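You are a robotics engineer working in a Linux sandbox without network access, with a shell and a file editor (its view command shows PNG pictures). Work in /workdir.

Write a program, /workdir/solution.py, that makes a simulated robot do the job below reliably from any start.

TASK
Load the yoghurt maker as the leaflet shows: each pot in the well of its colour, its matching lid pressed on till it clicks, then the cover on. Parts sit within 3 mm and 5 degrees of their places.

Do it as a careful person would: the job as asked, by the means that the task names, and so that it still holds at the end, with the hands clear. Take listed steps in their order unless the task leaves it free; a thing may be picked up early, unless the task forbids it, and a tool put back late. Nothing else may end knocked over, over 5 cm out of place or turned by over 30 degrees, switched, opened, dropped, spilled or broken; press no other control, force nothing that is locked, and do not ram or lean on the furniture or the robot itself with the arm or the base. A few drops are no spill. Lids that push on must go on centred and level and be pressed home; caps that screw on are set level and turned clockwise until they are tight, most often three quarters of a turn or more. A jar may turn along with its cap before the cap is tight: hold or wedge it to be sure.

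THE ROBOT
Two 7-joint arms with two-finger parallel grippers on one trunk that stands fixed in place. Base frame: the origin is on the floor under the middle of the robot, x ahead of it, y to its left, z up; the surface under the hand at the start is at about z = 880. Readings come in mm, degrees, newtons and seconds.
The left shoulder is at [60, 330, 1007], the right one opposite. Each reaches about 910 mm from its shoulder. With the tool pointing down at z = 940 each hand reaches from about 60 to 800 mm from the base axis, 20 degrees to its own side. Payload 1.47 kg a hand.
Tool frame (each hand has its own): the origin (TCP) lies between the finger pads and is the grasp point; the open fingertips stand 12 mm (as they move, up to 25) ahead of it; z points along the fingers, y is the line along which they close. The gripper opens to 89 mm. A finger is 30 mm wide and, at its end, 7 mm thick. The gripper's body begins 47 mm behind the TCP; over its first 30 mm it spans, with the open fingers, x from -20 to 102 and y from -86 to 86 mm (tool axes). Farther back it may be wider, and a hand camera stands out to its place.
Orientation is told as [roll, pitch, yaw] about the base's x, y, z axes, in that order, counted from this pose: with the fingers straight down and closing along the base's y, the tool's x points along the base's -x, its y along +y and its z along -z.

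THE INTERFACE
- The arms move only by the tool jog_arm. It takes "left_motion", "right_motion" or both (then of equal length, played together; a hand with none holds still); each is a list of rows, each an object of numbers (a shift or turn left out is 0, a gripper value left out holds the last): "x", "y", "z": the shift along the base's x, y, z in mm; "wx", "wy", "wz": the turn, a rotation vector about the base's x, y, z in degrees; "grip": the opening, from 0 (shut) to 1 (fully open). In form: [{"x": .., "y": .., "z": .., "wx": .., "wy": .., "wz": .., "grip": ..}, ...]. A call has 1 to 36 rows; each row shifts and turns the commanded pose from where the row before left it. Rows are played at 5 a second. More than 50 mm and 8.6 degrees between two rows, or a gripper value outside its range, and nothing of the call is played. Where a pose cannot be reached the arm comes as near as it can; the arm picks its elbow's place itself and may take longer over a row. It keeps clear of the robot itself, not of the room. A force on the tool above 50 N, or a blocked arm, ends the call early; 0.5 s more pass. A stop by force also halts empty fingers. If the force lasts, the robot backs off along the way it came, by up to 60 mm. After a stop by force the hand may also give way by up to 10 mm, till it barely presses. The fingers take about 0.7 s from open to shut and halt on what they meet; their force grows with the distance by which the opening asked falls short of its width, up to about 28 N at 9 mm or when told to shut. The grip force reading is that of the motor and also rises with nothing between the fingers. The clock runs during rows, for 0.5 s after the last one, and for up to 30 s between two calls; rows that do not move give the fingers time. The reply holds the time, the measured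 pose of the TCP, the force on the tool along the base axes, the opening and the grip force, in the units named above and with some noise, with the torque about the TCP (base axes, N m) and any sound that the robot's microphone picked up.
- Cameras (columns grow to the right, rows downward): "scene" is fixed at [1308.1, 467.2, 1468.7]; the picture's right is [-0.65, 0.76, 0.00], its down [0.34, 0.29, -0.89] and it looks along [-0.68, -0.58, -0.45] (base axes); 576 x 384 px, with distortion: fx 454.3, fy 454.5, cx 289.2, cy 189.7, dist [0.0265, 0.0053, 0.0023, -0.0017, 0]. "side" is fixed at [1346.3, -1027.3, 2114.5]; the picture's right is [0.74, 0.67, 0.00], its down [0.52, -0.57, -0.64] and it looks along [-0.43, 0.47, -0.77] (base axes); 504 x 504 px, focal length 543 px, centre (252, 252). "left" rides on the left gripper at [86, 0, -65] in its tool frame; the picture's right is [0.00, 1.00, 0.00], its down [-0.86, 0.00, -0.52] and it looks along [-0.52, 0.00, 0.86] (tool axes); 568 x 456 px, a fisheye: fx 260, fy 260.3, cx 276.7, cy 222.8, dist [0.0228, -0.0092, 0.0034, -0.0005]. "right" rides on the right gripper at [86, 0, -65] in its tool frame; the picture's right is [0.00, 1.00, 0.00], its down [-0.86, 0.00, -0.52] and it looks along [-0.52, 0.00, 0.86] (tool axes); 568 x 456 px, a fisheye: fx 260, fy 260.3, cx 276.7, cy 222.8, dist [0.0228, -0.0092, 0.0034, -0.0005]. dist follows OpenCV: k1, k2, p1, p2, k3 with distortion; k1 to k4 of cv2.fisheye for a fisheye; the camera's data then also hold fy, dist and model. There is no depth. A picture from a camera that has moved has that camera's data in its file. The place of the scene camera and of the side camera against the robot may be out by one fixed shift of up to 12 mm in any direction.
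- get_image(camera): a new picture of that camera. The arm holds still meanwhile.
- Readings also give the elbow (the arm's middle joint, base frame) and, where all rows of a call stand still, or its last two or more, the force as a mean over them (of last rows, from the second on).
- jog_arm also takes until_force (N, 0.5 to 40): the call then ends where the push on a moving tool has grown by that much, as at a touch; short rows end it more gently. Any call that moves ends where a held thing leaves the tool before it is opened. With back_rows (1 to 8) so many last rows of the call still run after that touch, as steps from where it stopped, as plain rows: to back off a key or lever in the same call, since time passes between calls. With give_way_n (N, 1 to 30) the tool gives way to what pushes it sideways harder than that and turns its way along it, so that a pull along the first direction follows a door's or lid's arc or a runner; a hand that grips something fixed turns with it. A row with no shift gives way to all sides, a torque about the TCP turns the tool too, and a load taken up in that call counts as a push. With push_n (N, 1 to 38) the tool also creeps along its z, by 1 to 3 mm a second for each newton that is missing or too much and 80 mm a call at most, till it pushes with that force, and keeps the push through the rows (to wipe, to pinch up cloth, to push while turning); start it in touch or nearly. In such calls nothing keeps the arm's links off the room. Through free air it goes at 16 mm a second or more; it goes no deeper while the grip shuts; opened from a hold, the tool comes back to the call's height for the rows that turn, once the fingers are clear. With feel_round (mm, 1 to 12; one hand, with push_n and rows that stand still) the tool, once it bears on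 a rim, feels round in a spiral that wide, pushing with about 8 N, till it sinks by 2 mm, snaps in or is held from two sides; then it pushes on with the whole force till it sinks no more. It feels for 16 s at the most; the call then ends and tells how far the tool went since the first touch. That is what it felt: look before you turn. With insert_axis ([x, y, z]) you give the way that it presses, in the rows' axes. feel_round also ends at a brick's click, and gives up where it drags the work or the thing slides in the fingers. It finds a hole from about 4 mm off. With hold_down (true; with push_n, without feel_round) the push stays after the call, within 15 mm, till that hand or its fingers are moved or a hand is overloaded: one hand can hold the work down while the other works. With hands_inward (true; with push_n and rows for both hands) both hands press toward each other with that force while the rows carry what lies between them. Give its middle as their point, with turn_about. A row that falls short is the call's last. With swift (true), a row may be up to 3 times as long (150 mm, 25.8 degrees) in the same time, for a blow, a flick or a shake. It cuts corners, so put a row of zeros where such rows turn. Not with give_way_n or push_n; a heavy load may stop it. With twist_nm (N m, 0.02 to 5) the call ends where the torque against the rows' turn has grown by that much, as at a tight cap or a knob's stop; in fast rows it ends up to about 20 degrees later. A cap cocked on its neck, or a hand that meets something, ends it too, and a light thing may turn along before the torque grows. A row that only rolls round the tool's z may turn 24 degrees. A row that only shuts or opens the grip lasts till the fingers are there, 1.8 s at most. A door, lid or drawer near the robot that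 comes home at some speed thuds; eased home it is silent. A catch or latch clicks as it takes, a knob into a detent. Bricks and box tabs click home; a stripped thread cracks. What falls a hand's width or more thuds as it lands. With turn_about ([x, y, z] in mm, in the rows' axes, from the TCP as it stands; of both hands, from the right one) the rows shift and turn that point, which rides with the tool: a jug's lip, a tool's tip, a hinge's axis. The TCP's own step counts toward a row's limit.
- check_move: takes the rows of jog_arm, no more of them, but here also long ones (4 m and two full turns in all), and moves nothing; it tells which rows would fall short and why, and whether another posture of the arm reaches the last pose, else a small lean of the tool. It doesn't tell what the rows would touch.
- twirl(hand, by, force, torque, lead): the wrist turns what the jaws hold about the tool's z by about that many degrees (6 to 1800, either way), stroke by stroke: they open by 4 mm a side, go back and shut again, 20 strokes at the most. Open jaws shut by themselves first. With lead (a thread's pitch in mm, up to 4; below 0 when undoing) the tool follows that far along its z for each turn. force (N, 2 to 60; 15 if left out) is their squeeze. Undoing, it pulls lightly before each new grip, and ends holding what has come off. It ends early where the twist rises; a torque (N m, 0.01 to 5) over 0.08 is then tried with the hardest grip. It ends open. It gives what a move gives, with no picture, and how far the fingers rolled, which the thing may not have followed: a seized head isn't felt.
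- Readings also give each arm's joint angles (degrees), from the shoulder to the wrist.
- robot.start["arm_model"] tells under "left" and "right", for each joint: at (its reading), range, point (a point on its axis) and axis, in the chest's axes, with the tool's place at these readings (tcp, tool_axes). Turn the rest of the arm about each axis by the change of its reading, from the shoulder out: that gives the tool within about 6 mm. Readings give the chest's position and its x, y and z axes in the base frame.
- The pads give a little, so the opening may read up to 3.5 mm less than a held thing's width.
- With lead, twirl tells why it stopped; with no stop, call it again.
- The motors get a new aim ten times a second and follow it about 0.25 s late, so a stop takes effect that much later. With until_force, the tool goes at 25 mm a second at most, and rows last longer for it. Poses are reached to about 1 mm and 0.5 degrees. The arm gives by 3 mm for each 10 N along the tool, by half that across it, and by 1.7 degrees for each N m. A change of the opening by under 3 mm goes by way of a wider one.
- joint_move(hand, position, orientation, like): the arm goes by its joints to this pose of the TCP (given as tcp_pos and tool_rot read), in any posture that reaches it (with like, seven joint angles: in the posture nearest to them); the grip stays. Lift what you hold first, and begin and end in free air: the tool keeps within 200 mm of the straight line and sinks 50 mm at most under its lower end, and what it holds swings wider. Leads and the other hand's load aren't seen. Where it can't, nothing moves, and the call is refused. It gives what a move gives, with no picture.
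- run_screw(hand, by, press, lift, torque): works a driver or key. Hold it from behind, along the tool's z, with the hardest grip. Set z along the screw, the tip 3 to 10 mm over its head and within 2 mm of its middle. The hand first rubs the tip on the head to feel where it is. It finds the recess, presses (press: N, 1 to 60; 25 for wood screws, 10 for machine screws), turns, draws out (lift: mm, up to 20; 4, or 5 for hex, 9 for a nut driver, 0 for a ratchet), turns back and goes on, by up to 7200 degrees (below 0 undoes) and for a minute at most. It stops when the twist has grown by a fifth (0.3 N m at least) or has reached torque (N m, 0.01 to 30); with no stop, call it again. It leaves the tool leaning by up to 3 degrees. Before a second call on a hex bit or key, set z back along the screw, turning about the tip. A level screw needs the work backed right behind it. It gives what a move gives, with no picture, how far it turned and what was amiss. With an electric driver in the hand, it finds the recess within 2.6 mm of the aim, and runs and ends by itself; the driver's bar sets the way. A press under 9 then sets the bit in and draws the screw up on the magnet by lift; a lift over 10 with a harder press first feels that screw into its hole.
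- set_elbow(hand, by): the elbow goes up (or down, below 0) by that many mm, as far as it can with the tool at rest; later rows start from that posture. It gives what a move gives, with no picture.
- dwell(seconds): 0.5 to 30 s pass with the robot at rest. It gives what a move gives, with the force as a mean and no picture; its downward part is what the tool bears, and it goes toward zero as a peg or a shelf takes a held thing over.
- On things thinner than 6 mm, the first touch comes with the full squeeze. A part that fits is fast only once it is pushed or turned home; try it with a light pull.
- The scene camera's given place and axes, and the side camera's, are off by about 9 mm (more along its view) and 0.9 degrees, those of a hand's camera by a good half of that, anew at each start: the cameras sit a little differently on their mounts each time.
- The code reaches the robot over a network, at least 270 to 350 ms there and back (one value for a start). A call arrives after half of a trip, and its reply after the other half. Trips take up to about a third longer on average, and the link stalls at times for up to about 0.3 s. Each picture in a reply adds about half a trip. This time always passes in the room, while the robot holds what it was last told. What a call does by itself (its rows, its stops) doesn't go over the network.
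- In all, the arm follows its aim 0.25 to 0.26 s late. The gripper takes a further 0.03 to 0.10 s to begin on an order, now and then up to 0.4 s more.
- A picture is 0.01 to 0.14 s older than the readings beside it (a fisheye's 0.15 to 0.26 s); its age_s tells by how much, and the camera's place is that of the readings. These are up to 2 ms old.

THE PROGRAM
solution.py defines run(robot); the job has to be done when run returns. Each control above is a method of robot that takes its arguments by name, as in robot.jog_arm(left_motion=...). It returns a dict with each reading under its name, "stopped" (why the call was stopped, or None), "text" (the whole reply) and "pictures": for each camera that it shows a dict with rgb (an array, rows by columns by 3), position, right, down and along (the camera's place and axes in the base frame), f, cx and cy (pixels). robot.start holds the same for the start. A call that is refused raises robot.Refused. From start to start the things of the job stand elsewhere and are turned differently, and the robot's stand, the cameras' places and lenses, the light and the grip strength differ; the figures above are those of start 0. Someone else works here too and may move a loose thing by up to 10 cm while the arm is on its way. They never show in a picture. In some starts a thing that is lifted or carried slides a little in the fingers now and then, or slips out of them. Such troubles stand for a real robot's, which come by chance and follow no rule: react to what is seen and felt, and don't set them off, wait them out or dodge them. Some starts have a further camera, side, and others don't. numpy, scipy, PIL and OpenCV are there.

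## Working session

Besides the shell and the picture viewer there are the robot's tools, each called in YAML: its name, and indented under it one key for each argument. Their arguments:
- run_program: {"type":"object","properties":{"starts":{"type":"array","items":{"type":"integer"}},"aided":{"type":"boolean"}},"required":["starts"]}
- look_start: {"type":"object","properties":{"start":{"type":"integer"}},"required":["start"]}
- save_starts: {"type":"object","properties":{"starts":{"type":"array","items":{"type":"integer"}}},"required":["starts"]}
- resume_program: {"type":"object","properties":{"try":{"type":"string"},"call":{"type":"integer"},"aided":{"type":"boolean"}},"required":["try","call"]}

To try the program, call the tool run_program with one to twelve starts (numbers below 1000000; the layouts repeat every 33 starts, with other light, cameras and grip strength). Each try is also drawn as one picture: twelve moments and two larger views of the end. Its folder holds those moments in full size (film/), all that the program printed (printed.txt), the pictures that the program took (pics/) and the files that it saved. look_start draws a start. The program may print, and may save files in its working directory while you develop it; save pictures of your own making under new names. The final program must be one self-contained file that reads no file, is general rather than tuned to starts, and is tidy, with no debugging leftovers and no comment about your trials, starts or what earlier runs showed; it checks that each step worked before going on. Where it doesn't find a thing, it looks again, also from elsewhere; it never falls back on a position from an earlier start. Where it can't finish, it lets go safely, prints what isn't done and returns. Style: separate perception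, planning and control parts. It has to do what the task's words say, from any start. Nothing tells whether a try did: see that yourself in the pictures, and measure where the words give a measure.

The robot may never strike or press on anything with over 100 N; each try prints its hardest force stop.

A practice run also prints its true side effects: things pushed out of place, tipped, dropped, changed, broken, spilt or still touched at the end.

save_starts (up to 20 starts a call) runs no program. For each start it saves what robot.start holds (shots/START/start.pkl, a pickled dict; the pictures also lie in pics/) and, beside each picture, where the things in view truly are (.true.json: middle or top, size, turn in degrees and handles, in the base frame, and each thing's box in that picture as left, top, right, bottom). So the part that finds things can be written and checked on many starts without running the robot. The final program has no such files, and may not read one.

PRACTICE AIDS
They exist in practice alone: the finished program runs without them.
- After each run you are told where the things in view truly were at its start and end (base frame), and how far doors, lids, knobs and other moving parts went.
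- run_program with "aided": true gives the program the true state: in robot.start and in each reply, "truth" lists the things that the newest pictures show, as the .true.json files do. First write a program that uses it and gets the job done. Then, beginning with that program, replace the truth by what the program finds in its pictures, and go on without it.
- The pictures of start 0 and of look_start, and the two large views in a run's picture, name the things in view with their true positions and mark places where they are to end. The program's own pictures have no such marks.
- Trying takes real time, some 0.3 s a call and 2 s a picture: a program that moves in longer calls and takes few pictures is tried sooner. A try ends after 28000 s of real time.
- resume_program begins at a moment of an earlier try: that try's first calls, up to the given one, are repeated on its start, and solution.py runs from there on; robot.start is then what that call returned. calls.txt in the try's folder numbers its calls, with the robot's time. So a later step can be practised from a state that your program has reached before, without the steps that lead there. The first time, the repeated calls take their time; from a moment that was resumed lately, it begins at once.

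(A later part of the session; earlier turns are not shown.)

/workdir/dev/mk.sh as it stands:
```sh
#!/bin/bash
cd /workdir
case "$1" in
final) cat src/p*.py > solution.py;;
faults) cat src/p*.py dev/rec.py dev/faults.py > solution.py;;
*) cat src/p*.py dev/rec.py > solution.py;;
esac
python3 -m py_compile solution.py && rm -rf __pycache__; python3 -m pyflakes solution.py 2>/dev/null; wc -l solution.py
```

```bash
cd /workdir; rm -rf /tmp/fault_*; dev/mk.sh faults
```

```text
1631 solution.py
```

run_program:
  starts: [66,67,68,69,70,71,72,73]
  aided: true

```text
start 66: the program ran to its end; ended at 1195 s after 551 calls; force stops 0; side effects: none; picture: runs/015_start66/film.png
truly, at the start (base frame, mm): yoghurt maker middle [603.0, -184.0, 905.0], turned -92.0 degrees; plain yoghurt pot middle [697.0, 89.0, 925.0], turned -92.0 degrees; strawberry yoghurt pot middle [349.0, 239.0, 916.0], turned -144.0 degrees; lemon yoghurt pot middle [691.0, 271.0, 925.0], turned -78.0 degrees; pistachio yoghurt pot middle [397.0, -25.0, 916.0], turned -14.0 degrees; blueberry yoghurt pot middle [697.0, 3.0, 925.0], turned -83.0 degrees; chocolate yoghurt pot middle [697.0, 175.0, 925.0], turned -101.0 degrees; yoghurt maker cover middle [591.0, -444.0, 927.0], turned -84.0 degrees; white pot lid middle [604.0, 290.0, 897.0], turned -33.0 degrees; red pot lid middle [523.0, 3.0, 897.0], turned 90.0 degrees; yellow pot lid middle [610.0, 3.0, 897.0], turned 90.0 degrees; green pot lid middle [577.0, 172.0, 897.0], turned 22.0 degrees; blue pot lid middle [610.0, 89.0, 897.0], turned 90.0 degrees; brown pot lid middle [485.0, 134.0, 897.0], turned -135.0 degrees; reamer middle [920.0, -360.0, 1051.0], turned to 0.0 degrees (shut 0.0, open 90.0);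 citrus press middle [891.0, -360.0, 988.0], turned -90.0 degrees
truly, at the end (base frame, mm): yoghurt maker middle [603.0, -184.0, 905.0], turned -92.0 degrees; plain yoghurt pot middle [604.0, -256.0, 940.0], turned 16.0 degrees; strawberry yoghurt pot middle [666.0, -222.0, 940.0], turned 142.0 degrees; lemon yoghurt pot middle [669.0, -150.0, 940.0], turned -162.0 degrees; pistachio yoghurt pot middle [608.0, -113.0, 940.0], turned -29.0 degrees; blueberry yoghurt pot middle [545.0, -146.0, 940.0], turned -111.0 degrees; chocolate yoghurt pot middle [542.0, -218.0, 940.0], turned 174.0 degrees; yoghurt maker cover middle [591.0, -444.0, 927.0], turned -84.0 degrees; white pot lid middle [604.0, -256.0, 973.0], turned 65.0 degrees; red pot lid middle [515.0, -101.0, 909.0], turned -142.0 degrees; yellow pot lid middle [669.0, -150.0, 973.0], turned 75.0 degrees; green pot lid middle [577.0, 172.0, 897.0], turned 22.0 degrees; blue pot lid middle [610.0, 89.0, 897.0], turned 90.0 degrees; brown pot lid middle [485.0, 134.0, 897.0], turned -135.0 degrees; lever middle [662.0, 420.0, 1069.0], turned to 0.1 degrees (shut 0.0, open 85.0); walnut middle [508.0, 552.0, 903.0], turned -54.0 degrees
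truly, parts that move: reamer turns from 0 (shut) to 90 (open) degrees: 0 at the start, 0 to 0 on the way, 0 at the end; lever turns from 0 (shut) to 85 (open) degrees: 0.1 at the start, 0.1 to 0.1 on the way, 0.1 at the end; switch turns from -7 (shut) to 7 (open) degrees: -7 at the start, -7 to -7 on the way, -7 at the end; sandwich press switch turns from -7 (shut) to 7 (open) degrees: -7 at the start, -7 to -7 on the way, -7 at the end
faults {'green pot': 'near15', 'red lid': 'mid', 'cover': 'near100'}
drop green pot near15 [-14.   7.  67.]
green pot: it slipped out of the fingers; looking again
drop red lid mid [-108.  172.   14.]
red lid: it slipped out of the fingers; looking again
Stopped: the red lid is lost or cannot be gripped where it is.
Not in place: red lid, brown lid, blue lid, green lid, cover.
real 2863 cpu 620 MB 350

start 67: the program ran to its end; ended at 1124 s after 511 calls; force stops 0; side effects: none; picture: runs/015_start67/film.png
truly, at the start (base frame, mm): yoghurt maker middle [611.0, -237.0, 905.0], turned -90.0 degrees; plain yoghurt pot middle [617.0, 31.0, 925.0], turned -157.0 degrees; strawberry yoghurt pot middle [610.0, 125.0, 925.0], turned -65.0 degrees; lemon yoghurt pot middle [697.0, 211.0, 925.0], turned -110.0 degrees; pistachio yoghurt pot middle [599.0, 235.0, 925.0], turned 103.0 degrees; blueberry yoghurt pot middle [697.0, -47.0, 925.0], turned -83.0 degrees; chocolate yoghurt pot middle [697.0, 125.0, 925.0], turned -101.0 degrees; yoghurt maker cover middle [592.0, -483.0, 927.0], turned -89.0 degrees; white pot lid middle [330.0, 208.0, 888.0], turned -50.0 degrees; red pot lid middle [436.0, -172.0, 888.0], turned -166.0 degrees; yellow pot lid middle [610.0, -47.0, 897.0], turned 90.0 degrees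; green pot lid middle [518.0, 80.0, 897.0], turned -97.0 degrees; blue pot lid middle [435.0, 206.0, 888.0], turned 90.0 degrees; brown pot lid middle [375.0, -61.0, 888.0], turned -46.0 degrees; lever middle [662.0, 370.0, 1069.0], turned to 0.1 degrees (shut 0.0, open 85.0); yoghurt pot board middle [610.0, 82.0, 884.0], turned -90.0 degrees
truly, at the end (base frame, mm): yoghurt maker middle [611.0, -237.0, 905.0], turned -90.0 degrees; plain yoghurt pot middle [614.0, -308.0, 940.0], turned 100.0 degrees; strawberry yoghurt pot middle [676.0, -274.0, 940.0], turned -158.0 degrees; lemon yoghurt pot middle [677.0, -201.0, 940.0], turned -121.0 degrees; pistachio yoghurt pot middle [615.0, -164.0, 940.0], turned -17.0 degrees; blueberry yoghurt pot middle [553.0, -199.0, 940.0], turned -92.0 degrees; chocolate yoghurt pot middle [551.0, -272.0, 940.0], turned 121.0 degrees; yoghurt maker cover middle [615.0, -238.0, 971.0], turned -9.0 degrees; white pot lid middle [614.0, -308.0, 973.0], turned 118.0 degrees; red pot lid middle [676.0, -274.0, 973.0], turned 81.0 degrees; yellow pot lid middle [677.0, -201.0, 973.0], turned 68.0 degrees; green pot lid middle [615.0, -164.0, 973.0], turned -114.0 degrees; blue pot lid middle [553.0, -199.0, 973.0], turned -34.0 degrees; brown pot lid middle [551.0, -272.0, 973.0], turned -95.0 degrees; walnut middle [508.0, 502.0, 903.0], turned -54.0 degrees; nut bowl middle [520.0, 510.0, 901.0], turned 90.0 degrees
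truly, parts that move: lever turns from 0 (shut) to 85 (open) degrees: 0.1 at the start, 0.1 to 0.1 on the way, 0.1 at the end; switch turns from -7 (shut) to 7 (open) degrees: -7 at the start, -7 to -7 on the way, -7 at the end; second upper bench drawer from the left slides from 0 (shut) to 405 (open) mm: 0 at the start, 0 to 0 on the way, 0 at the end; sandwich press switch turns from -7 (shut) to 7 (open) degrees: -7 at the start, -7 to -7 on the way, -7 at the end; third upper bench drawer from the left slides from 0 (shut) to 405 (open) mm: 0 at the start, 0 to 0 on the way, 0 at the end; reamer turns from 0 (shut) to 90 (open) degrees: 0 at the start, 0 to 0 on the way, 0 at the end; first upper bench drawer from the left slides from 0 (shut) to 405 (open) mm: 0 at the start, 0 to 0 on the way, 0 at the end
faults {'brown pot': 'lay240', 'cover': 'near50'}
yellow pot: the fingers did not get round it; looking again
laid brown pot [ 300. -170.  881.]
brown pot: laid down; looking again
drop cover near50 [ -4. -50.  68.]
cover: it slipped out of the fingers; looking again
The yoghurt maker is loaded and covered.
real 2430 cpu 405 MB 383

start 68: the program ran to its end; ended at 930 s after 422 calls; force stops 0; side effects: none; picture: runs/015_start68/film.png
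truly, at the start (base frame, mm): yoghurt maker middle [506.0, -272.0, 905.0], turned 4.0 degrees; plain yoghurt pot middle [698.0, 6.0, 925.0], turned -92.0 degrees; strawberry yoghurt pot middle [611.0, 92.0, 925.0], turned -65.0 degrees; lemon yoghurt pot middle [698.0, 178.0, 925.0], turned -110.0 degrees; pistachio yoghurt pot middle [583.0, 178.0, 925.0], turned -104.0 degrees; blueberry yoghurt pot middle [698.0, -80.0, 925.0], turned -83.0 degrees; chocolate yoghurt pot middle [698.0, 92.0, 925.0], turned -101.0 degrees; yoghurt maker cover middle [587.0, -556.0, 927.0], turned -89.0 degrees; white pot lid middle [500.0, 173.0, 897.0], turned -170.0 degrees; red pot lid middle [477.0, -83.0, 896.0], turned 0.0 degrees; yellow pot lid middle [564.0, -95.0, 897.0], turned -105.0 degrees; green pot lid middle [524.0, 91.0, 897.0], turned 90.0 degrees; blue pot lid middle [380.0, -13.0, 888.0], turned -143.0 degrees; brown pot lid middle [524.0, 5.0, 897.0], turned 90.0 degrees; lever middle [662.0, 320.0, 1069.0], turned to 0.1 degrees (shut 0.0, open 85.0); yoghurt pot board middle [611.0, 49.0, 884.0], turned -90.0 degrees
truly, at the end (base frame, mm): yoghurt maker middle [506.0, -272.0, 905.0], turned 4.0 degrees; plain yoghurt pot middle [579.0, -265.0, 940.0], turned 88.0 degrees; strawberry yoghurt pot middle [538.0, -204.0, 940.0], turned -48.0 degrees; lemon yoghurt pot middle [467.0, -209.0, 940.0], turned -163.0 degrees; pistachio yoghurt pot middle [435.0, -274.0, 940.0], turned -80.0 degrees; blueberry yoghurt pot middle [475.0, -334.0, 940.0], turned -30.0 degrees; chocolate yoghurt pot middle [546.0, -329.0, 940.0], turned 146.0 degrees; yoghurt maker cover middle [506.0, -270.0, 971.0], turned -58.0 degrees; white pot lid middle [579.0, -265.0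, 973.0], turned 163.0 degrees; red pot lid middle [538.0, -204.0, 973.0], turned -15.0 degrees; yellow pot lid middle [467.0, -209.0, 973.0], turned 167.0 degrees; green pot lid middle [435.0, -274.0, 973.0], turned 14.0 degrees; blue pot lid middle [475.0, -334.0, 973.0], turned 175.0 degrees; brown pot lid middle [546.0, -329.0, 973.0], turned -38.0 degrees; walnut middle [507.0, 452.0, 903.0], turned -54.0 degrees; nut bowl middle [520.0, 460.0, 901.0], turned 90.0 degrees
truly, parts that move: lever turns from 0 (shut) to 85 (open) degrees: 0.1 at the start, 0.1 to 0.1 on the way, 0.1 at the end; vent key slides from 0 (shut) to 2 (open) mm: -0 at the start, -0 to -0 on the way, -0 at the end; second upper bench drawer from the left slides from 0 (shut) to 405 (open) mm: 0 at the start, 0 to 0 on the way, 0 at the end; sandwich press switch turns from -7 (shut) to 7 (open) degrees: -7 at the start, -7 to -7 on the way, -7 at the end; switch turns from -7 (shut) to 7 (open) degrees: -7 at the start, -7 to -7 on the way, -7 at the end; second lower bench drawer from the left slides from 0 (shut) to 405 (open) mm: 0 at the start, 0 to 0 on the way, 0 at the end; third upper bench drawer from the left slides from 0 (shut) to 405 (open) mm: 0 at the start, 0 to 0 on the way, 0 at the end
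faults {'red pot': 'mid', 'blue pot': 'near15', 'cover': 'belief'}
drop red pot mid [ 51. 208.  67.]
red pot: it slipped out of the fingers; looking again
drop blue pot near15 [10. 12. 83.]
blue pot: it slipped out of the fingers; looking again
cover: the maker is not where it was; looking again
The yoghurt maker is loaded and covered.
real 2080 cpu 284 MB 342

start 69: the program ran to its end; ended at 1090 s after 494 calls; force stops 0; side effects: none; picture: runs/015_start69/film.png
truly, at the start (base frame, mm): yoghurt maker middle [655.0, -330.0, 905.0], turned -90.0 degrees; plain yoghurt pot middle [747.0, -61.0, 925.0], turned -92.0 degrees; strawberry yoghurt pot middle [579.0, 142.0, 925.0], turned -152.0 degrees; lemon yoghurt pot middle [747.0, 111.0, 925.0], turned -110.0 degrees; pistachio yoghurt pot middle [662.0, 132.0, 925.0], turned -11.0 degrees; blueberry yoghurt pot middle [747.0, -147.0, 925.0], turned -83.0 degrees; chocolate yoghurt pot middle [644.0, 36.0, 925.0], turned -170.0 degrees; yoghurt maker cover middle [658.0, -593.0, 927.0], turned -7.0 degrees; white pot lid middle [421.0, 132.0, 888.0], turned -172.0 degrees; red pot lid middle [636.0, -161.0, 897.0], turned 162.0 degrees; yellow pot lid middle [572.0, -71.0, 897.0], turned 77.0 degrees; green pot lid middle [540.0, 21.0, 897.0], turned 66.0 degrees; blue pot lid middle [459.0, -267.0, 888.0], turned 101.0 degrees; brown pot lid middle [422.0, -101.0, 888.0], turned -92.0 degrees; vent key middle [658.0, 505.0, 982.0], slid to -0.0 (shut 0.0, open 2.0); walnut middle [571.0, 425.0, 902.0], turned -178.0 degrees
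truly, at the end (base frame, mm): yoghurt maker middle [655.0, -330.0, 905.0], turned -90.0 degrees; plain yoghurt pot middle [658.0, -401.0, 940.0], turned 178.0 degrees; strawberry yoghurt pot middle [720.0, -365.0, 940.0], turned 148.0 degrees; lemon yoghurt pot middle [720.0, -293.0, 940.0], turned 11.0 degrees; pistachio yoghurt pot middle [659.0, -257.0, 940.0], turned -135.0 degrees; blueberry yoghurt pot middle [597.0, -294.0, 940.0], turned 179.0 degrees; chocolate yoghurt pot middle [596.0, -366.0, 940.0], turned -68.0 degrees; yoghurt maker cover middle [649.0, -342.0, 1000.0], turned 12.0 degrees; white pot lid middle [658.0, -401.0, 973.0], turned 7.0 degrees; red pot lid middle [720.0, -365.0, 973.0], turned 74.0 degrees; yellow pot lid middle [720.0, -293.0, 973.0], turned 41.0 degrees; green pot lid middle [659.0, -257.0, 973.0], turned -98.0 degrees; blue pot lid middle [597.0, -294.0, 973.0], turned 24.0 degrees; brown pot lid middle [596.0, -366.0, 973.0], turned -133.0 degrees; walnut middle [557.0, 402.0, 903.0], turned -54.0 degrees; walnut middle [571.0, 425.0, 902.0], turned -178.0 degrees
truly, parts that move: vent key slides from 0 (shut) to 2 (open) mm: -0 at the start, -0 to -0 on the way, -0 at the end; switch turns from -7 (shut) to 7 (open) degrees: -7 at the start, -7 to -7 on the way, -7 at the end; lever turns from 0 (shut) to 85 (open) degrees: 0.1 at the start, 0.1 to 0.1 on the way, 0.1 at the end; reamer turns from 0 (shut) to 90 (open) degrees: 0 at the start, 0 to 0 on the way, 0 at the end; sandwich press switch turns from -7 (shut) to 7 (open) degrees: -7 at the start, -7 to -7 on the way, -7 at the end; second upper bench drawer from the left slides from 0 (shut) to 405 (open) mm: 0 at the start, 0 to 0 on the way, 0 at the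 end
faults {'green pot': 'lay170', 'cover': 'near15'}
laid green pot [340.   10.  881.5]
green pot: laid down; looking again
drop cover near15 [ -1. -16.  68.]
cover: it slipped out of the fingers; looking again
Stopped: the cover is lost or cannot be gripped where it is.
Not in place: cover.
real 2486 cpu 433 MB 382

start 70: the program ran to its end; ended at 1156 s after 508 calls; force stops 0; side effects: none; picture: runs/015_start70/film.png
truly, at the start (base frame, mm): yoghurt maker middle [605.0, -180.0, 905.0], turned -90.0 degrees; plain yoghurt pot middle [694.0, 18.0, 925.0], turned 29.0 degrees; strawberry yoghurt pot middle [610.0, 175.0, 925.0], turned -65.0 degrees; lemon yoghurt pot middle [697.0, 261.0, 925.0], turned -110.0 degrees; pistachio yoghurt pot middle [610.0, 261.0, 925.0], turned -74.0 degrees; blueberry yoghurt pot middle [415.0, -62.0, 916.0], turned 70.0 degrees; chocolate yoghurt pot middle [697.0, 175.0, 925.0], turned -101.0 degrees; yoghurt maker cover middle [537.0, -454.0, 927.0], turned 91.0 degrees; white pot lid middle [343.0, 58.0, 888.0], turned -81.0 degrees; red pot lid middle [523.0, 3.0, 897.0], turned 90.0 degrees; yellow pot lid middle [610.0, 3.0, 897.0], turned 90.0 degrees; green pot lid middle [523.0, 175.0, 897.0], turned 90.0 degrees; blue pot lid middle [610.0, 89.0, 897.0], turned 90.0 degrees; brown pot lid middle [523.0, 89.0, 897.0], turned 90.0 degrees; lever middle [662.0, 420.0, 1069.0], turned to 0.1 degrees (shut 0.0, open 85.0); yoghurt pot board middle [610.0, 132.0, 884.0], turned -90.0 degrees
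truly, at the end (base frame, mm): yoghurt maker middle [605.0, -180.0, 905.0], turned -90.0 degrees; plain yoghurt pot middle [609.0, -253.0, 940.0], turned -112.0 degrees; strawberry yoghurt pot middle [671.0, -216.0, 940.0], turned -171.0 degrees; lemon yoghurt pot middle [670.0, -145.0, 940.0], turned 168.0 degrees; pistachio yoghurt pot middle [608.0, -107.0, 940.0], turned -153.0 degrees; blueberry yoghurt pot middle [546.0, -144.0, 940.0], turned 61.0 degrees; chocolate yoghurt pot middle [545.0, -215.0, 940.0], turned 161.0 degrees; yoghurt maker cover middle [607.0, -181.0, 971.0], turned 121.0 degrees; white pot lid middle [609.0, -253.0, 973.0], turned 129.0 degrees; red pot lid middle [671.0, -216.0, 973.0], turned -37.0 degrees; yellow pot lid middle [670.0, -145.0, 973.0], turned 79.0 degrees; green pot lid middle [608.0, -107.0, 973.0], turned 80.0 degrees; blue pot lid middle [546.0, -144.0, 973.0], turned -10.0 degrees; brown pot lid middle [545.0, -215.0, 973.0], turned 40.0 degrees; lever middle [662.0, 420.0, 1069.0], turned to 0.1 degrees (shut 0.0, open 85.0); walnut middle [508.0, 552.0, 903.0], turned -54.0 degrees
truly, parts that move: lever turns from 0 (shut) to 85 (open) degrees: 0.1 at the start, 0.1 to 0.1 on the way, 0.1 at the end; switch turns from -7 (shut) to 7 (open) degrees: -7 at the start, -7 to -7 on the way, -7 at the end; sandwich press switch turns from -7 (shut) to 7 (open) degrees: -7 at the start, -7 to -7 on the way, -7 at the end; second upper bench drawer from the left slides from 0 (shut) to 405 (open) mm: 0 at the start, 0 to 0 on the way, 0 at the end; third upper bench drawer from the left slides from 0 (shut) to 405 (open) mm: 0 at the start, 0 to 0 on the way, 0 at the end; reamer turns from 0 (shut) to 90 (open)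 degrees: 0 at the start, 0 to 0 on the way, 0 at the end
faults {'yellow pot': 'lay30', 'red lid': 'belief', 'cover': 'lift'}
laid yellow pot [ 340.  -170.   881.3]
yellow pot: laid down; looking again
yellow pot: it does not show where it was let go; looking again
red lid: the maker is not where it was; looking again
drop cover lift [ -70. -276.    1.]
cover: it slipped out of the fingers; looking again
The yoghurt maker is loaded and covered.
real 2573 cpu 404 MB 339

start 71: the program ran to its end; ended at 2885 s after 1353 calls; force stops 0; side effects: none; picture: runs/015_start71/film.png
truly, at the start (base frame, mm): yoghurt maker middle [568.0, -195.0, 905.0], turned -1.0 degrees; plain yoghurt pot middle [697.0, 89.0, 925.0], turned -92.0 degrees; strawberry yoghurt pot middle [405.0, 61.0, 916.0], turned -164.0 degrees; lemon yoghurt pot middle [697.0, 261.0, 925.0], turned -110.0 degrees; pistachio yoghurt pot middle [606.0, 187.0, 925.0], turned 129.0 degrees; blueberry yoghurt pot middle [416.0, 155.0, 916.0], turned 81.0 degrees; chocolate yoghurt pot middle [697.0, 175.0, 925.0], turned -101.0 degrees; yoghurt maker cover middle [542.0, -446.0, 927.0], turned 91.0 degrees; white pot lid middle [466.0, 262.0, 894.0], turned 16.0 degrees; red pot lid middle [497.0, -7.0, 897.0], turned -113.0 degrees; yellow pot lid middle [610.0, 3.0, 897.0], turned 90.0 degrees; green pot lid middle [523.0, 175.0, 897.0], turned 90.0 degrees; blue pot lid middle [610.0, 89.0, 897.0], turned 90.0 degrees; brown pot lid middle [523.0, 89.0, 897.0], turned 90.0 degrees; yoghurt pot board middle [610.0, 132.0, 884.0], turned -90.0 degrees; lever middle [662.0, 420.0, 1069.0], turned to 0.1 degrees (shut 0.0, open 85.0)
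truly, at the end (base frame, mm): yoghurt maker middle [569.0, -195.0, 905.0], turned -2.0 degrees; plain yoghurt pot middle [641.0, -194.0, 940.0], turned -162.0 degrees; strawberry yoghurt pot middle [607.0, -131.0, 940.0], turned 168.0 degrees; lemon yoghurt pot middle [496.0, -57.0, 921.0], turned -166.0 degrees; pistachio yoghurt pot middle [497.0, -191.0, 940.0], turned -164.0 degrees; blueberry yoghurt pot middle [532.0, -254.0, 940.0], turned -1.0 degrees; chocolate yoghurt pot middle [603.0, -256.0, 940.0], turned 130.0 degrees; yoghurt maker cover middle [542.0, -446.0, 927.0], turned 91.0 degrees; white pot lid middle [641.0, -194.0, 973.0], turned -96.0 degrees; red pot lid middle [607.0, -131.0, 973.0], turned -177.0 degrees; yellow pot lid middle [599.0, 1.0, 897.0], turned 138.0 degrees; green pot lid middle [523.0, 175.0, 897.0], turned 90.0 degrees; blue pot lid middle [610.0, 89.0, 897.0], turned 90.0 degrees; brown pot lid middle [523.0, 89.0, 897.0], turned 90.0 degrees; lever middle [662.0, 420.0, 1069.0], turned to 0.1 degrees (shut 0.0, open 85.0); walnut middle [507.0, 552.0, 903.0], turned -54.0 degrees
truly, parts that move: lever turns from 0 (shut) to 85 (open) degrees: 0.1 at the start, 0.1 to 0.1 on the way, 0.1 at the end; second upper bench drawer from the left slides from 0 (shut) to 405 (open) mm: 0 at the start, 0 to 0 on the way, 0 at the end; sandwich press switch turns from -7 (shut) to 7 (open) degrees: -7 at the start, -7 to -7 on the way, -7 at the end; switch turns from -7 (shut) to 7 (open) degrees: -7 at the start, -7 to -7 on the way, -7 at the end; reamer turns from 0 (shut) to 90 (open) degrees: 0 at the start, 0 to 0 on the way, 0 at the end; third upper bench drawer from the left slides from 0 (shut) to 405 (open) mm: 0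 at the start, 0 to 0 on the way, 0 at the end
faults {'red pot': 'lay100', 'blue pot': 'belief', 'cover': 'mid'}
laid red pot [350.  -50.  881.2]
red pot: laid down; looking again
blue pot: the right arm did not get where it was sent; looking again
white lid: it slipped out of the fingers; looking again
yellow lid: it does not go down into its place; looking again
yellow lid: it does not go down into its place; looking again
yellow lid: it does not go down into its place; looking again
yellow lid: it does not go down into its place; looking again
yellow lid: it does not go down into its place; looking again
yellow lid: it does not go down into its place; looking again
yellow lid: it does not go down into its place; looking again
yellow lid: it does not go down into its place; looking again
yellow lid: it does not go down into its place; looking again
yellow lid: it does not go down into its place; looking again
yellow lid: it does not go down into its place; looking again
yellow lid: it does not go down into its place; looking again
yellow lid: it does not go down into its place; looking again
yellow lid: it does not go down into its place; looking again
yellow lid: it does not go down into its place; looking again
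yellow lid: it does not go down into its place; looking again
yellow lid: it does not go down into its place; looking again
Stopped: too many moves went wrong.
Not in place: yellow lid, brown lid, blue lid, green lid, cover.
real 5548 cpu 568 MB 340

start 72: the program ran to its end; ended at 970 s after 450 calls; force stops 0; side effects: none; picture: runs/015_start72/film.png
truly, at the start (base frame, mm): yoghurt maker middle [607.0, -224.0, 905.0], turned -89.0 degrees; plain yoghurt pot middle [697.0, 82.0, 925.0], turned 104.0 degrees; strawberry yoghurt pot middle [368.0, 96.0, 916.0], turned 160.0 degrees; lemon yoghurt pot middle [697.0, 211.0, 925.0], turned -110.0 degrees; pistachio yoghurt pot middle [610.0, 211.0, 925.0], turned -74.0 degrees; blueberry yoghurt pot middle [697.0, -47.0, 925.0], turned -83.0 degrees; chocolate yoghurt pot middle [487.0, 121.0, 925.0], turned 92.0 degrees; yoghurt maker cover middle [597.0, -479.0, 927.0], turned -90.0 degrees; white pot lid middle [523.0, 211.0, 897.0], turned 90.0 degrees; red pot lid middle [523.0, -47.0, 897.0], turned 90.0 degrees; yellow pot lid middle [610.0, -47.0, 897.0], turned 90.0 degrees; green pot lid middle [402.0, -117.0, 888.0], turned -121.0 degrees; blue pot lid middle [610.0, 39.0, 897.0], turned 90.0 degrees; brown pot lid middle [523.0, 39.0, 897.0], turned 90.0 degrees; yoghurt pot board middle [610.0, 82.0, 884.0], turned -90.0 degrees; lever middle [662.0, 370.0, 1069.0], turned to 0.1 degrees (shut 0.0, open 85.0)
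truly, at the end (base frame, mm): yoghurt maker middle [607.0, -224.0, 905.0], turned -89.0 degrees; plain yoghurt pot middle [612.0, -296.0, 940.0], turned -53.0 degrees; strawberry yoghurt pot middle [674.0, -259.0, 940.0], turned 102.0 degrees; lemon yoghurt pot middle [673.0, -187.0, 940.0], turned 128.0 degrees; pistachio yoghurt pot middle [609.0, -153.0, 940.0], turned 164.0 degrees; blueberry yoghurt pot middle [547.0, -189.0, 940.0], turned -92.0 degrees; chocolate yoghurt pot middle [549.0, -261.0, 940.0], turned 39.0 degrees; yoghurt maker cover middle [611.0, -224.0, 971.0], turned -64.0 degrees; white pot lid middle [612.0, -296.0, 973.0], turned 69.0 degrees; red pot lid middle [674.0, -259.0, 973.0], turned -4.0 degrees; yellow pot lid middle [673.0, -187.0, 973.0], turned 81.0 degrees; green pot lid middle [609.0, -153.0, 973.0], turned -123.0 degrees; blue pot lid middle [547.0, -189.0, 973.0], turned -13.0 degrees; brown pot lid middle [549.0, -261.0, 973.0], turned 45.0 degrees; walnut middle [507.0, 502.0, 903.0], turned -54.0 degrees; nut bowl middle [520.0, 510.0, 901.0], turned 90.0 degrees
truly, parts that move: lever turns from 0 (shut) to 85 (open) degrees: 0.1 at the start, 0.1 to 0.1 on the way, 0.1 at the end; switch turns from -7 (shut) to 7 (open) degrees: -7 at the start, -7 to -7 on the way, -7 at the end; sandwich press switch turns from -7 (shut) to 7 (open) degrees: -7 at the start, -7 to -7 on the way, -7 at the end; second upper bench drawer from the left slides from 0 (shut) to 405 (open) mm: 0 at the start, 0 to 0 on the way, 0 at the end; third upper bench drawer from the left slides from 0 (shut) to 405 (open) mm: 0 at the start, 0 to 0 on the way, 0 at the end
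faults {'yellow pot': 'near30', 'yellow lid': 'mid'}
yellow pot: the fingers did not get round it; looking again
yellow pot: it slipped out of the fingers; looking again
drop yellow pot near30 [-29.  11.  67.]
yellow pot: it slipped out of the fingers; looking again
drop yellow lid mid [-61. 141. -40.]
yellow lid: it slipped out of the fingers; looking again
The yoghurt maker is loaded and covered.
real 2194 cpu 296 MB 340

start 73: the program ran to its end; ended at 690 s after 312 calls; force stops 0; side effects: none; picture: runs/015_start73/film.png
truly, at the start (base frame, mm): yoghurt maker middle [605.0, -180.0, 905.0], turned -90.0 degrees; plain yoghurt pot middle [527.0, 83.0, 925.0], turned -97.0 degrees; strawberry yoghurt pot middle [610.0, 175.0, 925.0], turned -65.0 degrees; lemon yoghurt pot middle [697.0, 261.0, 925.0], turned -110.0 degrees; pistachio yoghurt pot middle [610.0, 261.0, 925.0], turned -74.0 degrees; blueberry yoghurt pot middle [697.0, 3.0, 925.0], turned -83.0 degrees; chocolate yoghurt pot middle [697.0, 175.0, 925.0], turned -101.0 degrees; yoghurt maker cover middle [600.0, -435.0, 927.0], turned -90.0 degrees; white pot lid middle [310.0, 175.0, 888.0], turned 162.0 degrees; red pot lid middle [523.0, 3.0, 897.0], turned 90.0 degrees; yellow pot lid middle [398.0, -114.0, 888.0], turned 162.0 degrees; green pot lid middle [511.0, 218.0, 897.0], turned -163.0 degrees; blue pot lid middle [402.0, 107.0, 888.0], turned 62.0 degrees; brown pot lid middle [623.0, 77.0, 897.0], turned 178.0 degrees; lever middle [662.0, 420.0, 1069.0], turned to 0.1 degrees (shut 0.0, open 85.0)
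truly, at the end (base frame, mm): yoghurt maker middle [605.0, -180.0, 905.0], turned -90.0 degrees; plain yoghurt pot middle [611.0, -264.0, 947.0], turned 163.0 degrees; strawberry yoghurt pot middle [671.0, -216.0, 940.0], turned 172.0 degrees; lemon yoghurt pot middle [671.0, -144.0, 940.0], turned 163.0 degrees; pistachio yoghurt pot middle [610.0, 261.0, 925.0], turned -74.0 degrees; blueberry yoghurt pot middle [697.0, 3.0, 925.0], turned -83.0 degrees; chocolate yoghurt pot middle [697.0, 175.0, 925.0], turned -101.0 degrees; yoghurt maker cover middle [600.0, -435.0, 927.0], turned -90.0 degrees; white pot lid middle [310.0, 175.0, 888.0], turned 162.0 degrees; red pot lid middle [523.0, 3.0, 897.0], turned 90.0 degrees; yellow pot lid middle [398.0, -114.0, 888.0], turned 162.0 degrees; green pot lid middle [511.0, 218.0, 897.0], turned -163.0 degrees; blue pot lid middle [402.0, 107.0, 888.0], turned 62.0 degrees; brown pot lid middle [623.0, 77.0, 897.0], turned 178.0 degrees; lever middle [662.0, 420.0, 1069.0], turned to 0.1 degrees (shut 0.0, open 85.0); walnut middle [508.0, 552.0, 903.0], turned -54.0 degrees
truly, parts that move: lever turns from 0 (shut) to 85 (open) degrees: 0.1 at the start, 0.1 to 0.1 on the way, 0.1 at the end; switch turns from -7 (shut) to 7 (open) degrees: -7 at the start, -7 to -7 on the way, -7 at the end; second upper bench drawer from the left slides from 0 (shut) to 405 (open) mm: 0 at the start, 0 to 0 on the way, 0 at the end; sandwich press switch turns from -7 (shut) to 7 (open) degrees: -7 at the start, -7 to -7 on the way, -7 at the end; reamer turns from 0 (shut) to 90 (open) degrees: 0 at the start, 0 to 0 on the way, 0 at the end
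faults {'white pot': 'near8', 'yellow lid': 'lift', 'cover': 'offset'}
yellow pot: it slipped out of the fingers; looking again
red pot: the fingers did not get round it; looking again
white pot: it slipped out of the fingers; looking again
drop white pot near8 [-2. 10. 68.]
white pot: it slipped out of the fingers; looking again
Stopped: the white pot is lost or cannot be gripped where it is.
Not in place: white pot, brown pot, blue pot, green pot, yellow lid, red lid, white lid, brown lid, blue lid, green lid, cover.
real 1491 cpu 193 MB 342
```

```bash
cd /workdir; cat dev/show.py; for s in 67 72 73; do echo == $s; grep -n -A3 "plan" runs/015_start$s/fits.txt | head -24 | cut -c1-150; done
```

```text
import sys,pickle,numpy as np
run=sys.argv[1]; a=int(sys.argv[2]) if len(sys.argv)>2 else 0; b=int(sys.argv[3]) if len(sys.argv)>3 else 9999
L=pickle.load(open(f'/workdir/runs/{run}/log.pkl','rb'))
np.set_printoptions(precision=1,suppress=True,linewidth=250)
last=L[0][2]
for n,(name,k,r) in enumerate(L):
    if name=='start': continue
    if name=='get_image':
        if a<=n<=b: print(n,'pic',k['camera'])
        continue
    h='left' if 'left_motion' in k or k.get('hand')=='left' else 'right'; rows=k.get(h+'_motion',[])
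    d=np.array([sum(x.get(c,0) for x in rows) for c in 'xyz']); p=np.array(r[h+'_tcp_pos'])
    extra=[l[:230] for l in r['text'].split('\n') if not l.startswith(('left_','right_','chest','clock','left joints','right joints','stops so'))]
    extra=[('TOUCH' if 'changed by as much' in l else l) for l in extra]
    o={x:v for x,v in k.items() if not x.endswith('motion')}
    if a<=n<=b: print(n,f"{r['clock']:.0f}",h[0],len(rows),'d',d,'p',p,'e',p-np.array(last[h+'_tcp_pos'])-d,r[h+'_tool_rot'],'F',r[h+'_wrist_force'],'g',r[h+'_finger_gap'],*(['J',np.round(r[h+'_joint angles']).astype(int).tolist(),np.round(r[h+'_elbow'])] if len(sys.argv)>4 else []),*o.values(),*extra)
    last=r
== 67
17:39 plan yellow pot left cost 2.4 pitch -4 spot
18-41 sight yellow pot OK q 0.87 d [ 0.1 -0.2  0.1] tilt 0.0/0 err [0.1 0.  1.1] col 0.3
19-46  hand yellow pot OK q 0.93 d [-0.5 -0.9  1.1] tilt 0.8/0 err [ 0.  -0.4  2.4] 
20-48  hand yellow pot OK q 1.00 d [ 0.3  0.2 -0. ] tilt 0.5/1 err [-1.2 -0.   2.2] 
--
22:53 plan yellow pot right cost 0.4 pitch 0 
23-57 sight yellow pot OK q 0.87 d [-0.8 -0.8 -0. ] tilt 0.0/0 err [-0.5 -0.7  1. ] col 2.5
24-84   maker True q 0.81 [ 613.7 -237.5  881. ] 29.6
25-84 found 
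--
39:84 plan yellow pot right cost 0.6 pitch 0 
40-86 sight yellow pot OK q 0.82 d [ 0.5 -0.6 -0. ] tilt 0.0/0 err [ 0.1 -0.9  0.9] col 0.3
41-91  hand yellow pot OK q 0.88 d [-0.2  0.4 -0.4] tilt 0.0/0 err [-0.6 -0.1  1.2] 
42-94  hand yellow pot OK q 0.96 d [ 0.  -0.1 -0.1] tilt 0.0/0 err [-0.3 -0.1  0.4] 
--
46:100 plan red pot left cost 1.9 pitch 0 spot
47-103 sight red pot OK q 0.85 d [0.9 0.6 0.1] tilt 0.0/0 err [0.6 0.4 1.1] col 0.5
48-108  hand red pot OK q 0.93 d [-0.6 -0.9  1.1] tilt 0.4/0 err [0.  0.2 2.4] 
49-110  hand red pot OK q 0.93 d [-0.1  0.1  0. ] tilt 0.4/0 err [-0.1 -1.   2.9] 
--
51:115 plan red pot right cost 0.7 pitch 0 
52-118 sight red pot OK q 0.90 d [-0.2 -0.1 -0.1] tilt 0.0/0 err [-0.3 -0.6  1. ] col 0.7
53-123  hand red pot OK q 0.94 d [-0.1 -0.2 -0. ] tilt 0.5/0 err [-0.2 -0.8  0.4] 
54-125  hand red pot OK q 0.94 d [ 0.2 -0.  -0.1] tilt 0.4/0 err [0.  0.1 0.8] 
== 72
17:38 plan yellow pot left cost 2.5 pitch -4 spot
18-40 sight yellow pot OK q 0.91 d [0.6 0.6 0.1] tilt 0.0/0 err [0.5 0.8 1.7] col 0.3
19-64   maker True q 0.79 [ 610.7 -225.   881.7] 31.0
20-64 found 
--
34:64 plan yellow pot left cost 3.0 pitch 4 spot
35-67 sight yellow pot OK q 0.79 d [-1.   0.5  0.1] tilt 0.0/0 err [-1.3  0.6  1.7] col 2.5
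36-72  hand yellow pot OK q 0.92 d [-0.3 -0.3  0. ] tilt 0.6/0 err [-1.9  0.4  2.2] 
37-74  hand yellow pot OK q 0.98 d [-0.1  0.   0.1] tilt 0.6/0 err [ 1.3 -1.1  2.2] 
--
39:79 plan yellow pot right cost 0.5 pitch 0 
40-83 sight yellow pot OK q 0.90 d [-0.3  0.4 -0.1] tilt 0.0/0 err [ 0.8 -0.4  1.6] col 0.2
41-109   maker True q 0.79 [ 610.7 -225.   881.7] 31.0
42-109 found 
--
56:109 plan yellow pot right cost 0.5 pitch 0 
57-111 sight yellow pot OK q 0.90 d [ 0.2  0.5 -0.1] tilt 0.0/0 err [ 0.3 -0.4  1.6] col 0.1
58-116  hand yellow pot OK q 0.98 d [ 0.9 -0.   0.2] tilt 0.3/0 err [ 0.8 -0.2  2.1] 
59-139   maker True q 0.72 [ 610.9 -224.9  881.7] 30.9
--
118:180 plan yellow pot right cost 0.4 pitch 0 
119-182 sight yellow pot OK q 0.88 d [0.1 0.1 0. ] tilt 0.4/0 err [ 1.1 -0.2  1.3] col 0.3
120-187  hand yellow pot OK q 0.98 d [-0.2  0.3  0.6] tilt 0.2/0 err [0.7 0.1 1.3] 
121-189  hand yellow pot OK q 0.95 d [-0.  0.  0.] tilt 0.3/0 err [ 1.5 -0.6  1.2] 
== 73
17:38 plan yellow pot left cost 2.5 pitch -4 spot
18-40 sight yellow pot OK q 0.84 d [-0.2  0.7 -0.1] tilt 0.0/0 err [0.2 0.6 1.6] col 0.1
19-66   maker True q 0.81 [ 608.4 -179.8  881.7] 30.0
20-66 found 
--
34:66 plan yellow pot left cost 2.5 pitch -4 spot
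35-69 sight yellow pot OK q 0.84 d [ 0.3  0.4 -0. ] tilt 0.0/0 err [0.6 0.9 1.6] col 0.0
36-74  hand yellow pot OK q 0.93 d [ 0.1  1.4 -0.8] tilt 0.5/0 err [-0.2  0.9  2. ] 
37-76  hand yellow pot OK q 0.98 d [-0.   0.2 -4. ] tilt 0.1/0 err [1.8 0.5 1.5] 
--
39:81 plan yellow pot right cost 0.4 pitch 0 
40-85 sight yellow pot OK q 0.90 d [-0.8 -0.5 -0.1] tilt 0.0/0 err [ 0.5 -0.   1.5] col 0.2
41-90  hand yellow pot OK q 1.00 d [ 0.8  0.5 -0.2] tilt 0.1/0 err [-0.3  0.2  1.5] 
42-92  hand yellow pot OK q 0.94 d [-0.1  0.1  0. ] tilt 0.1/0 err [0.4 0.8 2. ] 
--
46:98 plan red pot left cost 1.9 pitch 0 spot
47-101 sight red pot OK q 0.85 d [ 0.3  0.6 -0.1] tilt 0.0/0 err [0.6 0.8 1.6] col 2.5
48-127   maker True q 0.83 [ 608.4 -179.9  881.7] 30.0
49-127 found 
--
62:127 plan red pot left cost 2.2 pitch 0 spot
63-131 sight red pot OK q 0.84 d [-0.7  0.1 -0.1] tilt 0.0/0 err [-0.  -0.4  1.5] col 2.5
64-136  hand red pot OK q 0.93 d [-1.7  1.4 -1. ] tilt 0.5/0 err [-0.3  0.6  1.4] 
65-138  hand red pot OK q 1.00 d [-0.   0.1 -0.2] tilt 0.2/0 err [1.3 0.5 1.8] 
```

```bash
cd /workdir; grep -v "^     " runs/015_start71/fits.txt | sed -n 1,75p | cut -c1-150
```

```text
22 calib [-2.233, 4.728, 7.198, -0.033, 0.484, -0.577] [ 568.  -192.5  881.2] q 0.83
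37 calib [0.117, 4.236, 9.199, 0.217, 0.0, 0.238] [ 568.  -192.5  881.2] q 0.77
37 found 
37 plan white pot left cost 2.5 pitch -12 spot
39 sight white pot OK q 0.83 d [0.5 0.3 0.1] tilt 0.0/0 err [-0.2  0.5  1.3] col 0.4
44  hand white pot OK q 0.90 d [-0.1 -0.2 -0.1] tilt 0.4/0 err [-0.2 -0.1  1.9] 
46  hand white pot OK q 0.84 d [ 0.3 -0.1 -0. ] tilt 0.6/1 err [ 0.1 -0.3  1.8] 
51 sight white pot OK q 0.88 d [-0.5 -0.4  0. ] tilt 0.0/0 err [-0.5  0.6  1.2] col 0.9
51 plan white pot right cost 0.4 pitch 0 
56 sight white pot OK q 0.82 d [-0.5 -0.6 -0.1] tilt 0.0/0 err [-1.  -0.1  1.2] col 2.5
61  hand white pot OK q 0.87 d [ 0.6 -0.1 -0.2] tilt 0.3/0 err [-0.8  0.4  1.3] 
63  hand white pot OK q 0.87 d [-0.  -0.  -0.1] tilt 0.4/0 err [-1.  -0.1  1.4] 
63   maker True q 0.93 [ 568.  -192.1  881.2] 58.9
66   seat white pot True off [0.4 1.1 0.4] False
69 sight white pot OK q 0.77 d [ 0.2  0.8 -0. ] tilt 0.0/0 err [-0.7  0.3  1.2] col 0.8
69 plan red pot right cost 0.4 pitch 0 
71 sight red pot OK q 0.93 d [ 0.3 -0.6 -0. ] tilt 0.0/0 err [ 0.4 -0.3  1.2] col 2.5
76  hand red pot OK q 1.00 d [0.2 0.  0.3] tilt 0.1/0 err [-0.2 -0.3  0.9] 
105   maker True q 0.81 [ 567.8 -192.4  881.2] 59.0
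105 found 
127   maker True q 0.81 [ 567.9 -192.6  881.2] 58.9
127 found 
148   maker True q 0.81 [ 567.9 -192.6  881.2] 58.9
148 found 
148 strays 
148 plan red pot right cost 9.4 pitch -40 spot
150 sight red pot OK q 0.86 d [-0.  -2.  -3.2] tilt 87.1/90 err [-0.9 -1.4 -0.5] col 0.2
155  hand red pot OK q 0.67 d [-0.4  1.4  2. ] tilt 89.2/90 err [-0.1 -0.4  1. ] 
157  hand red pot OK q 0.62 d [  1.7   1.9 -15.8] tilt 1.4/0 err [  2.1   2.2 -14.3] 
159  hand red pot OK q 0.62 d [1.4 1.5 0. ] tilt 0.3/1 err [  4.5   3.8 -14.7] 
164 sight red pot OK q 0.97 d [-2.3 -4.6 -0.2] tilt 0.0/0 err [-0.3  0.4  1. ] col 0.3
164 plan red pot right cost 0.4 pitch 0 
166 sight red pot OK q 0.87 d [ 0.1  0.1 -0.1] tilt 0.0/0 err [-0.3  0.5  0.9] col 2.5
171  hand red pot OK q 0.96 d [0.1 0.1 1. ] tilt 0.1/0 err [-0.1  0.3  1.2] 
173  hand red pot OK q 0.96 d [ 0.1  0.1 -0.1] tilt 0.3/0 err [-0.3 -0.   1.7] 
173   maker True q 0.89 [ 568.1 -192.5  881.2] 58.9
176   seat red pot True off [-0.1 -0.3  0.1] False
179 sight red pot OK q 0.92 d [ 0.3 -0.6 -0. ] tilt 0.0/0 err [-0.4 -0.4  1.2] col 0.3
179 plan yellow pot left cost 1.5 pitch -4 
183 sight yellow pot OK q 0.84 d [0.8 0.5 0.1] tilt 0.0/0 err [0.3 0.6 1.3] col 0.2
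188  hand yellow pot OK q 0.91 d [-0.  -0.  -0.3] tilt 0.3/0 err [0.8 0.5 1.4] 
190  hand yellow pot OK q 1.00 d [-0.   0.2 -0. ] tilt 0.5/0 err [ 0.2 -0.   2. ] 
190   maker True q 0.85 [ 568.3 -192.2  881.2] 59.0
193   seat yellow pot True off [0.4 0.1 1. ] False
196 sight yellow pot OK q 0.80 d [ 1.1 -0.1  0.1] tilt 0.0/0 err [0.5 0.7 1.3] col 0.2
196 plan brown pot left cost 2.1 pitch -4 spot
198 sight brown pot OK q 0.81 d [ 1.1  0.1 -0. ] tilt 0.0/0 err [0.3 0.6 1.2] col 0.4
203  hand brown pot OK q 0.92 d [0.5 0.5 0.5] tilt 0.8/0 err [0.2 0.2 1.2] 
205  hand brown pot OK q 1.00 d [-0.  0. -0.] tilt 0.2/0 err [-0.4  0.1  1.7] 
210 sight brown pot OK q 0.76 d [ 0.3 -0.3  0. ] tilt 0.0/0 err [0.3 0.7 1.2] col 0.2
210 plan brown pot right cost 0.6 pitch 0 
214 sight brown pot OK q 0.80 d [-0.4 -0.  -0. ] tilt 0.0/0 err [-0.1  0.7  1.2] col 2.5
219  hand brown pot OK q 0.93 d [ 1.1  0.2 -0.2] tilt 0.5/1 err [-0.8 -0.4  1.3] 
222  hand brown pot OK q 0.93 d [-0.  -0.3 -0.3] tilt 0.1/0 err [-0.5 -0.6  0.9] 
222   maker True q 0.93 [ 568.2 -192.5  881.2] 58.9
225   seat brown pot True off [-0.4 -0.6 -0.1] False
228 sight brown pot OK q 0.95 d [ 0.1 -0.2 -0.1] tilt 0.0/0 err [-0.9  0.2  1.1] col 0.1
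228 plan blue pot right cost 0.4 pitch 0 
230 sight blue pot OK q 0.88 d [-0.3  0.  -0.1] tilt 0.0/0 err [-0.7 -0.2  1.2] col 2.5
235  hand blue pot OK q 0.98 d [-0.7 -0.1 -0.4] tilt 0.8/1 err [-0.6  0.5  1.6] 
241  hand blue pot OK q 0.65 d [ 7.3  2.1 -1.6] tilt 8.8/29 err [ 1.7  1.  -2.6] 
243  hand blue pot OK q 0.83 d [6.7 1.3 6.4] tilt 16.9/21 err [-2.5 -0.2  1.6] 
245  hand blue pot OK q 0.83 d [ 8.8 -2.9 -2.2] tilt 7.7/4 err [ 1.8 -0.7 -0.9] 
247  hand blue pot OK q 0.83 d [-0.2  0.1  0.3] tilt 0.2/4 err [ 1.7 -1.  -0.9] 
271   maker False q 0.12 [ 598.2 -167.5  881.2] 68.9
271   maker True q 0.81 [ 568.  -192.6  881.2] 58.9
271 found 
271 plan blue pot right cost 0.4 pitch 0 
273 sight blue pot OK q 0.90 d [-0.3  0.2 -0. ] tilt 0.0/0 err [-0.3  0.6  1.2] col 2.5
278  hand blue pot OK q 0.96 d [-0.1  0.  -1. ] tilt 0.5/0 err [-0.7 -0.3  1.3] 
281  hand blue pot OK q 0.98 d [0.  0.  0.1] tilt 0.5/1 err [-0.6  0.1  1.5] 
281   maker True q 0.92 [ 568.3 -192.5  881.2] 58.9
284   seat blue pot True off [ 0.4 -0.2  0.1] False
287 sight blue pot OK q 0.94 d [-0.  -0.2  0. ] tilt 0.0/0 err [-0.9 -0.5  1.3] col 0.0
287 plan green pot left cost 1.3 pitch 8 
```

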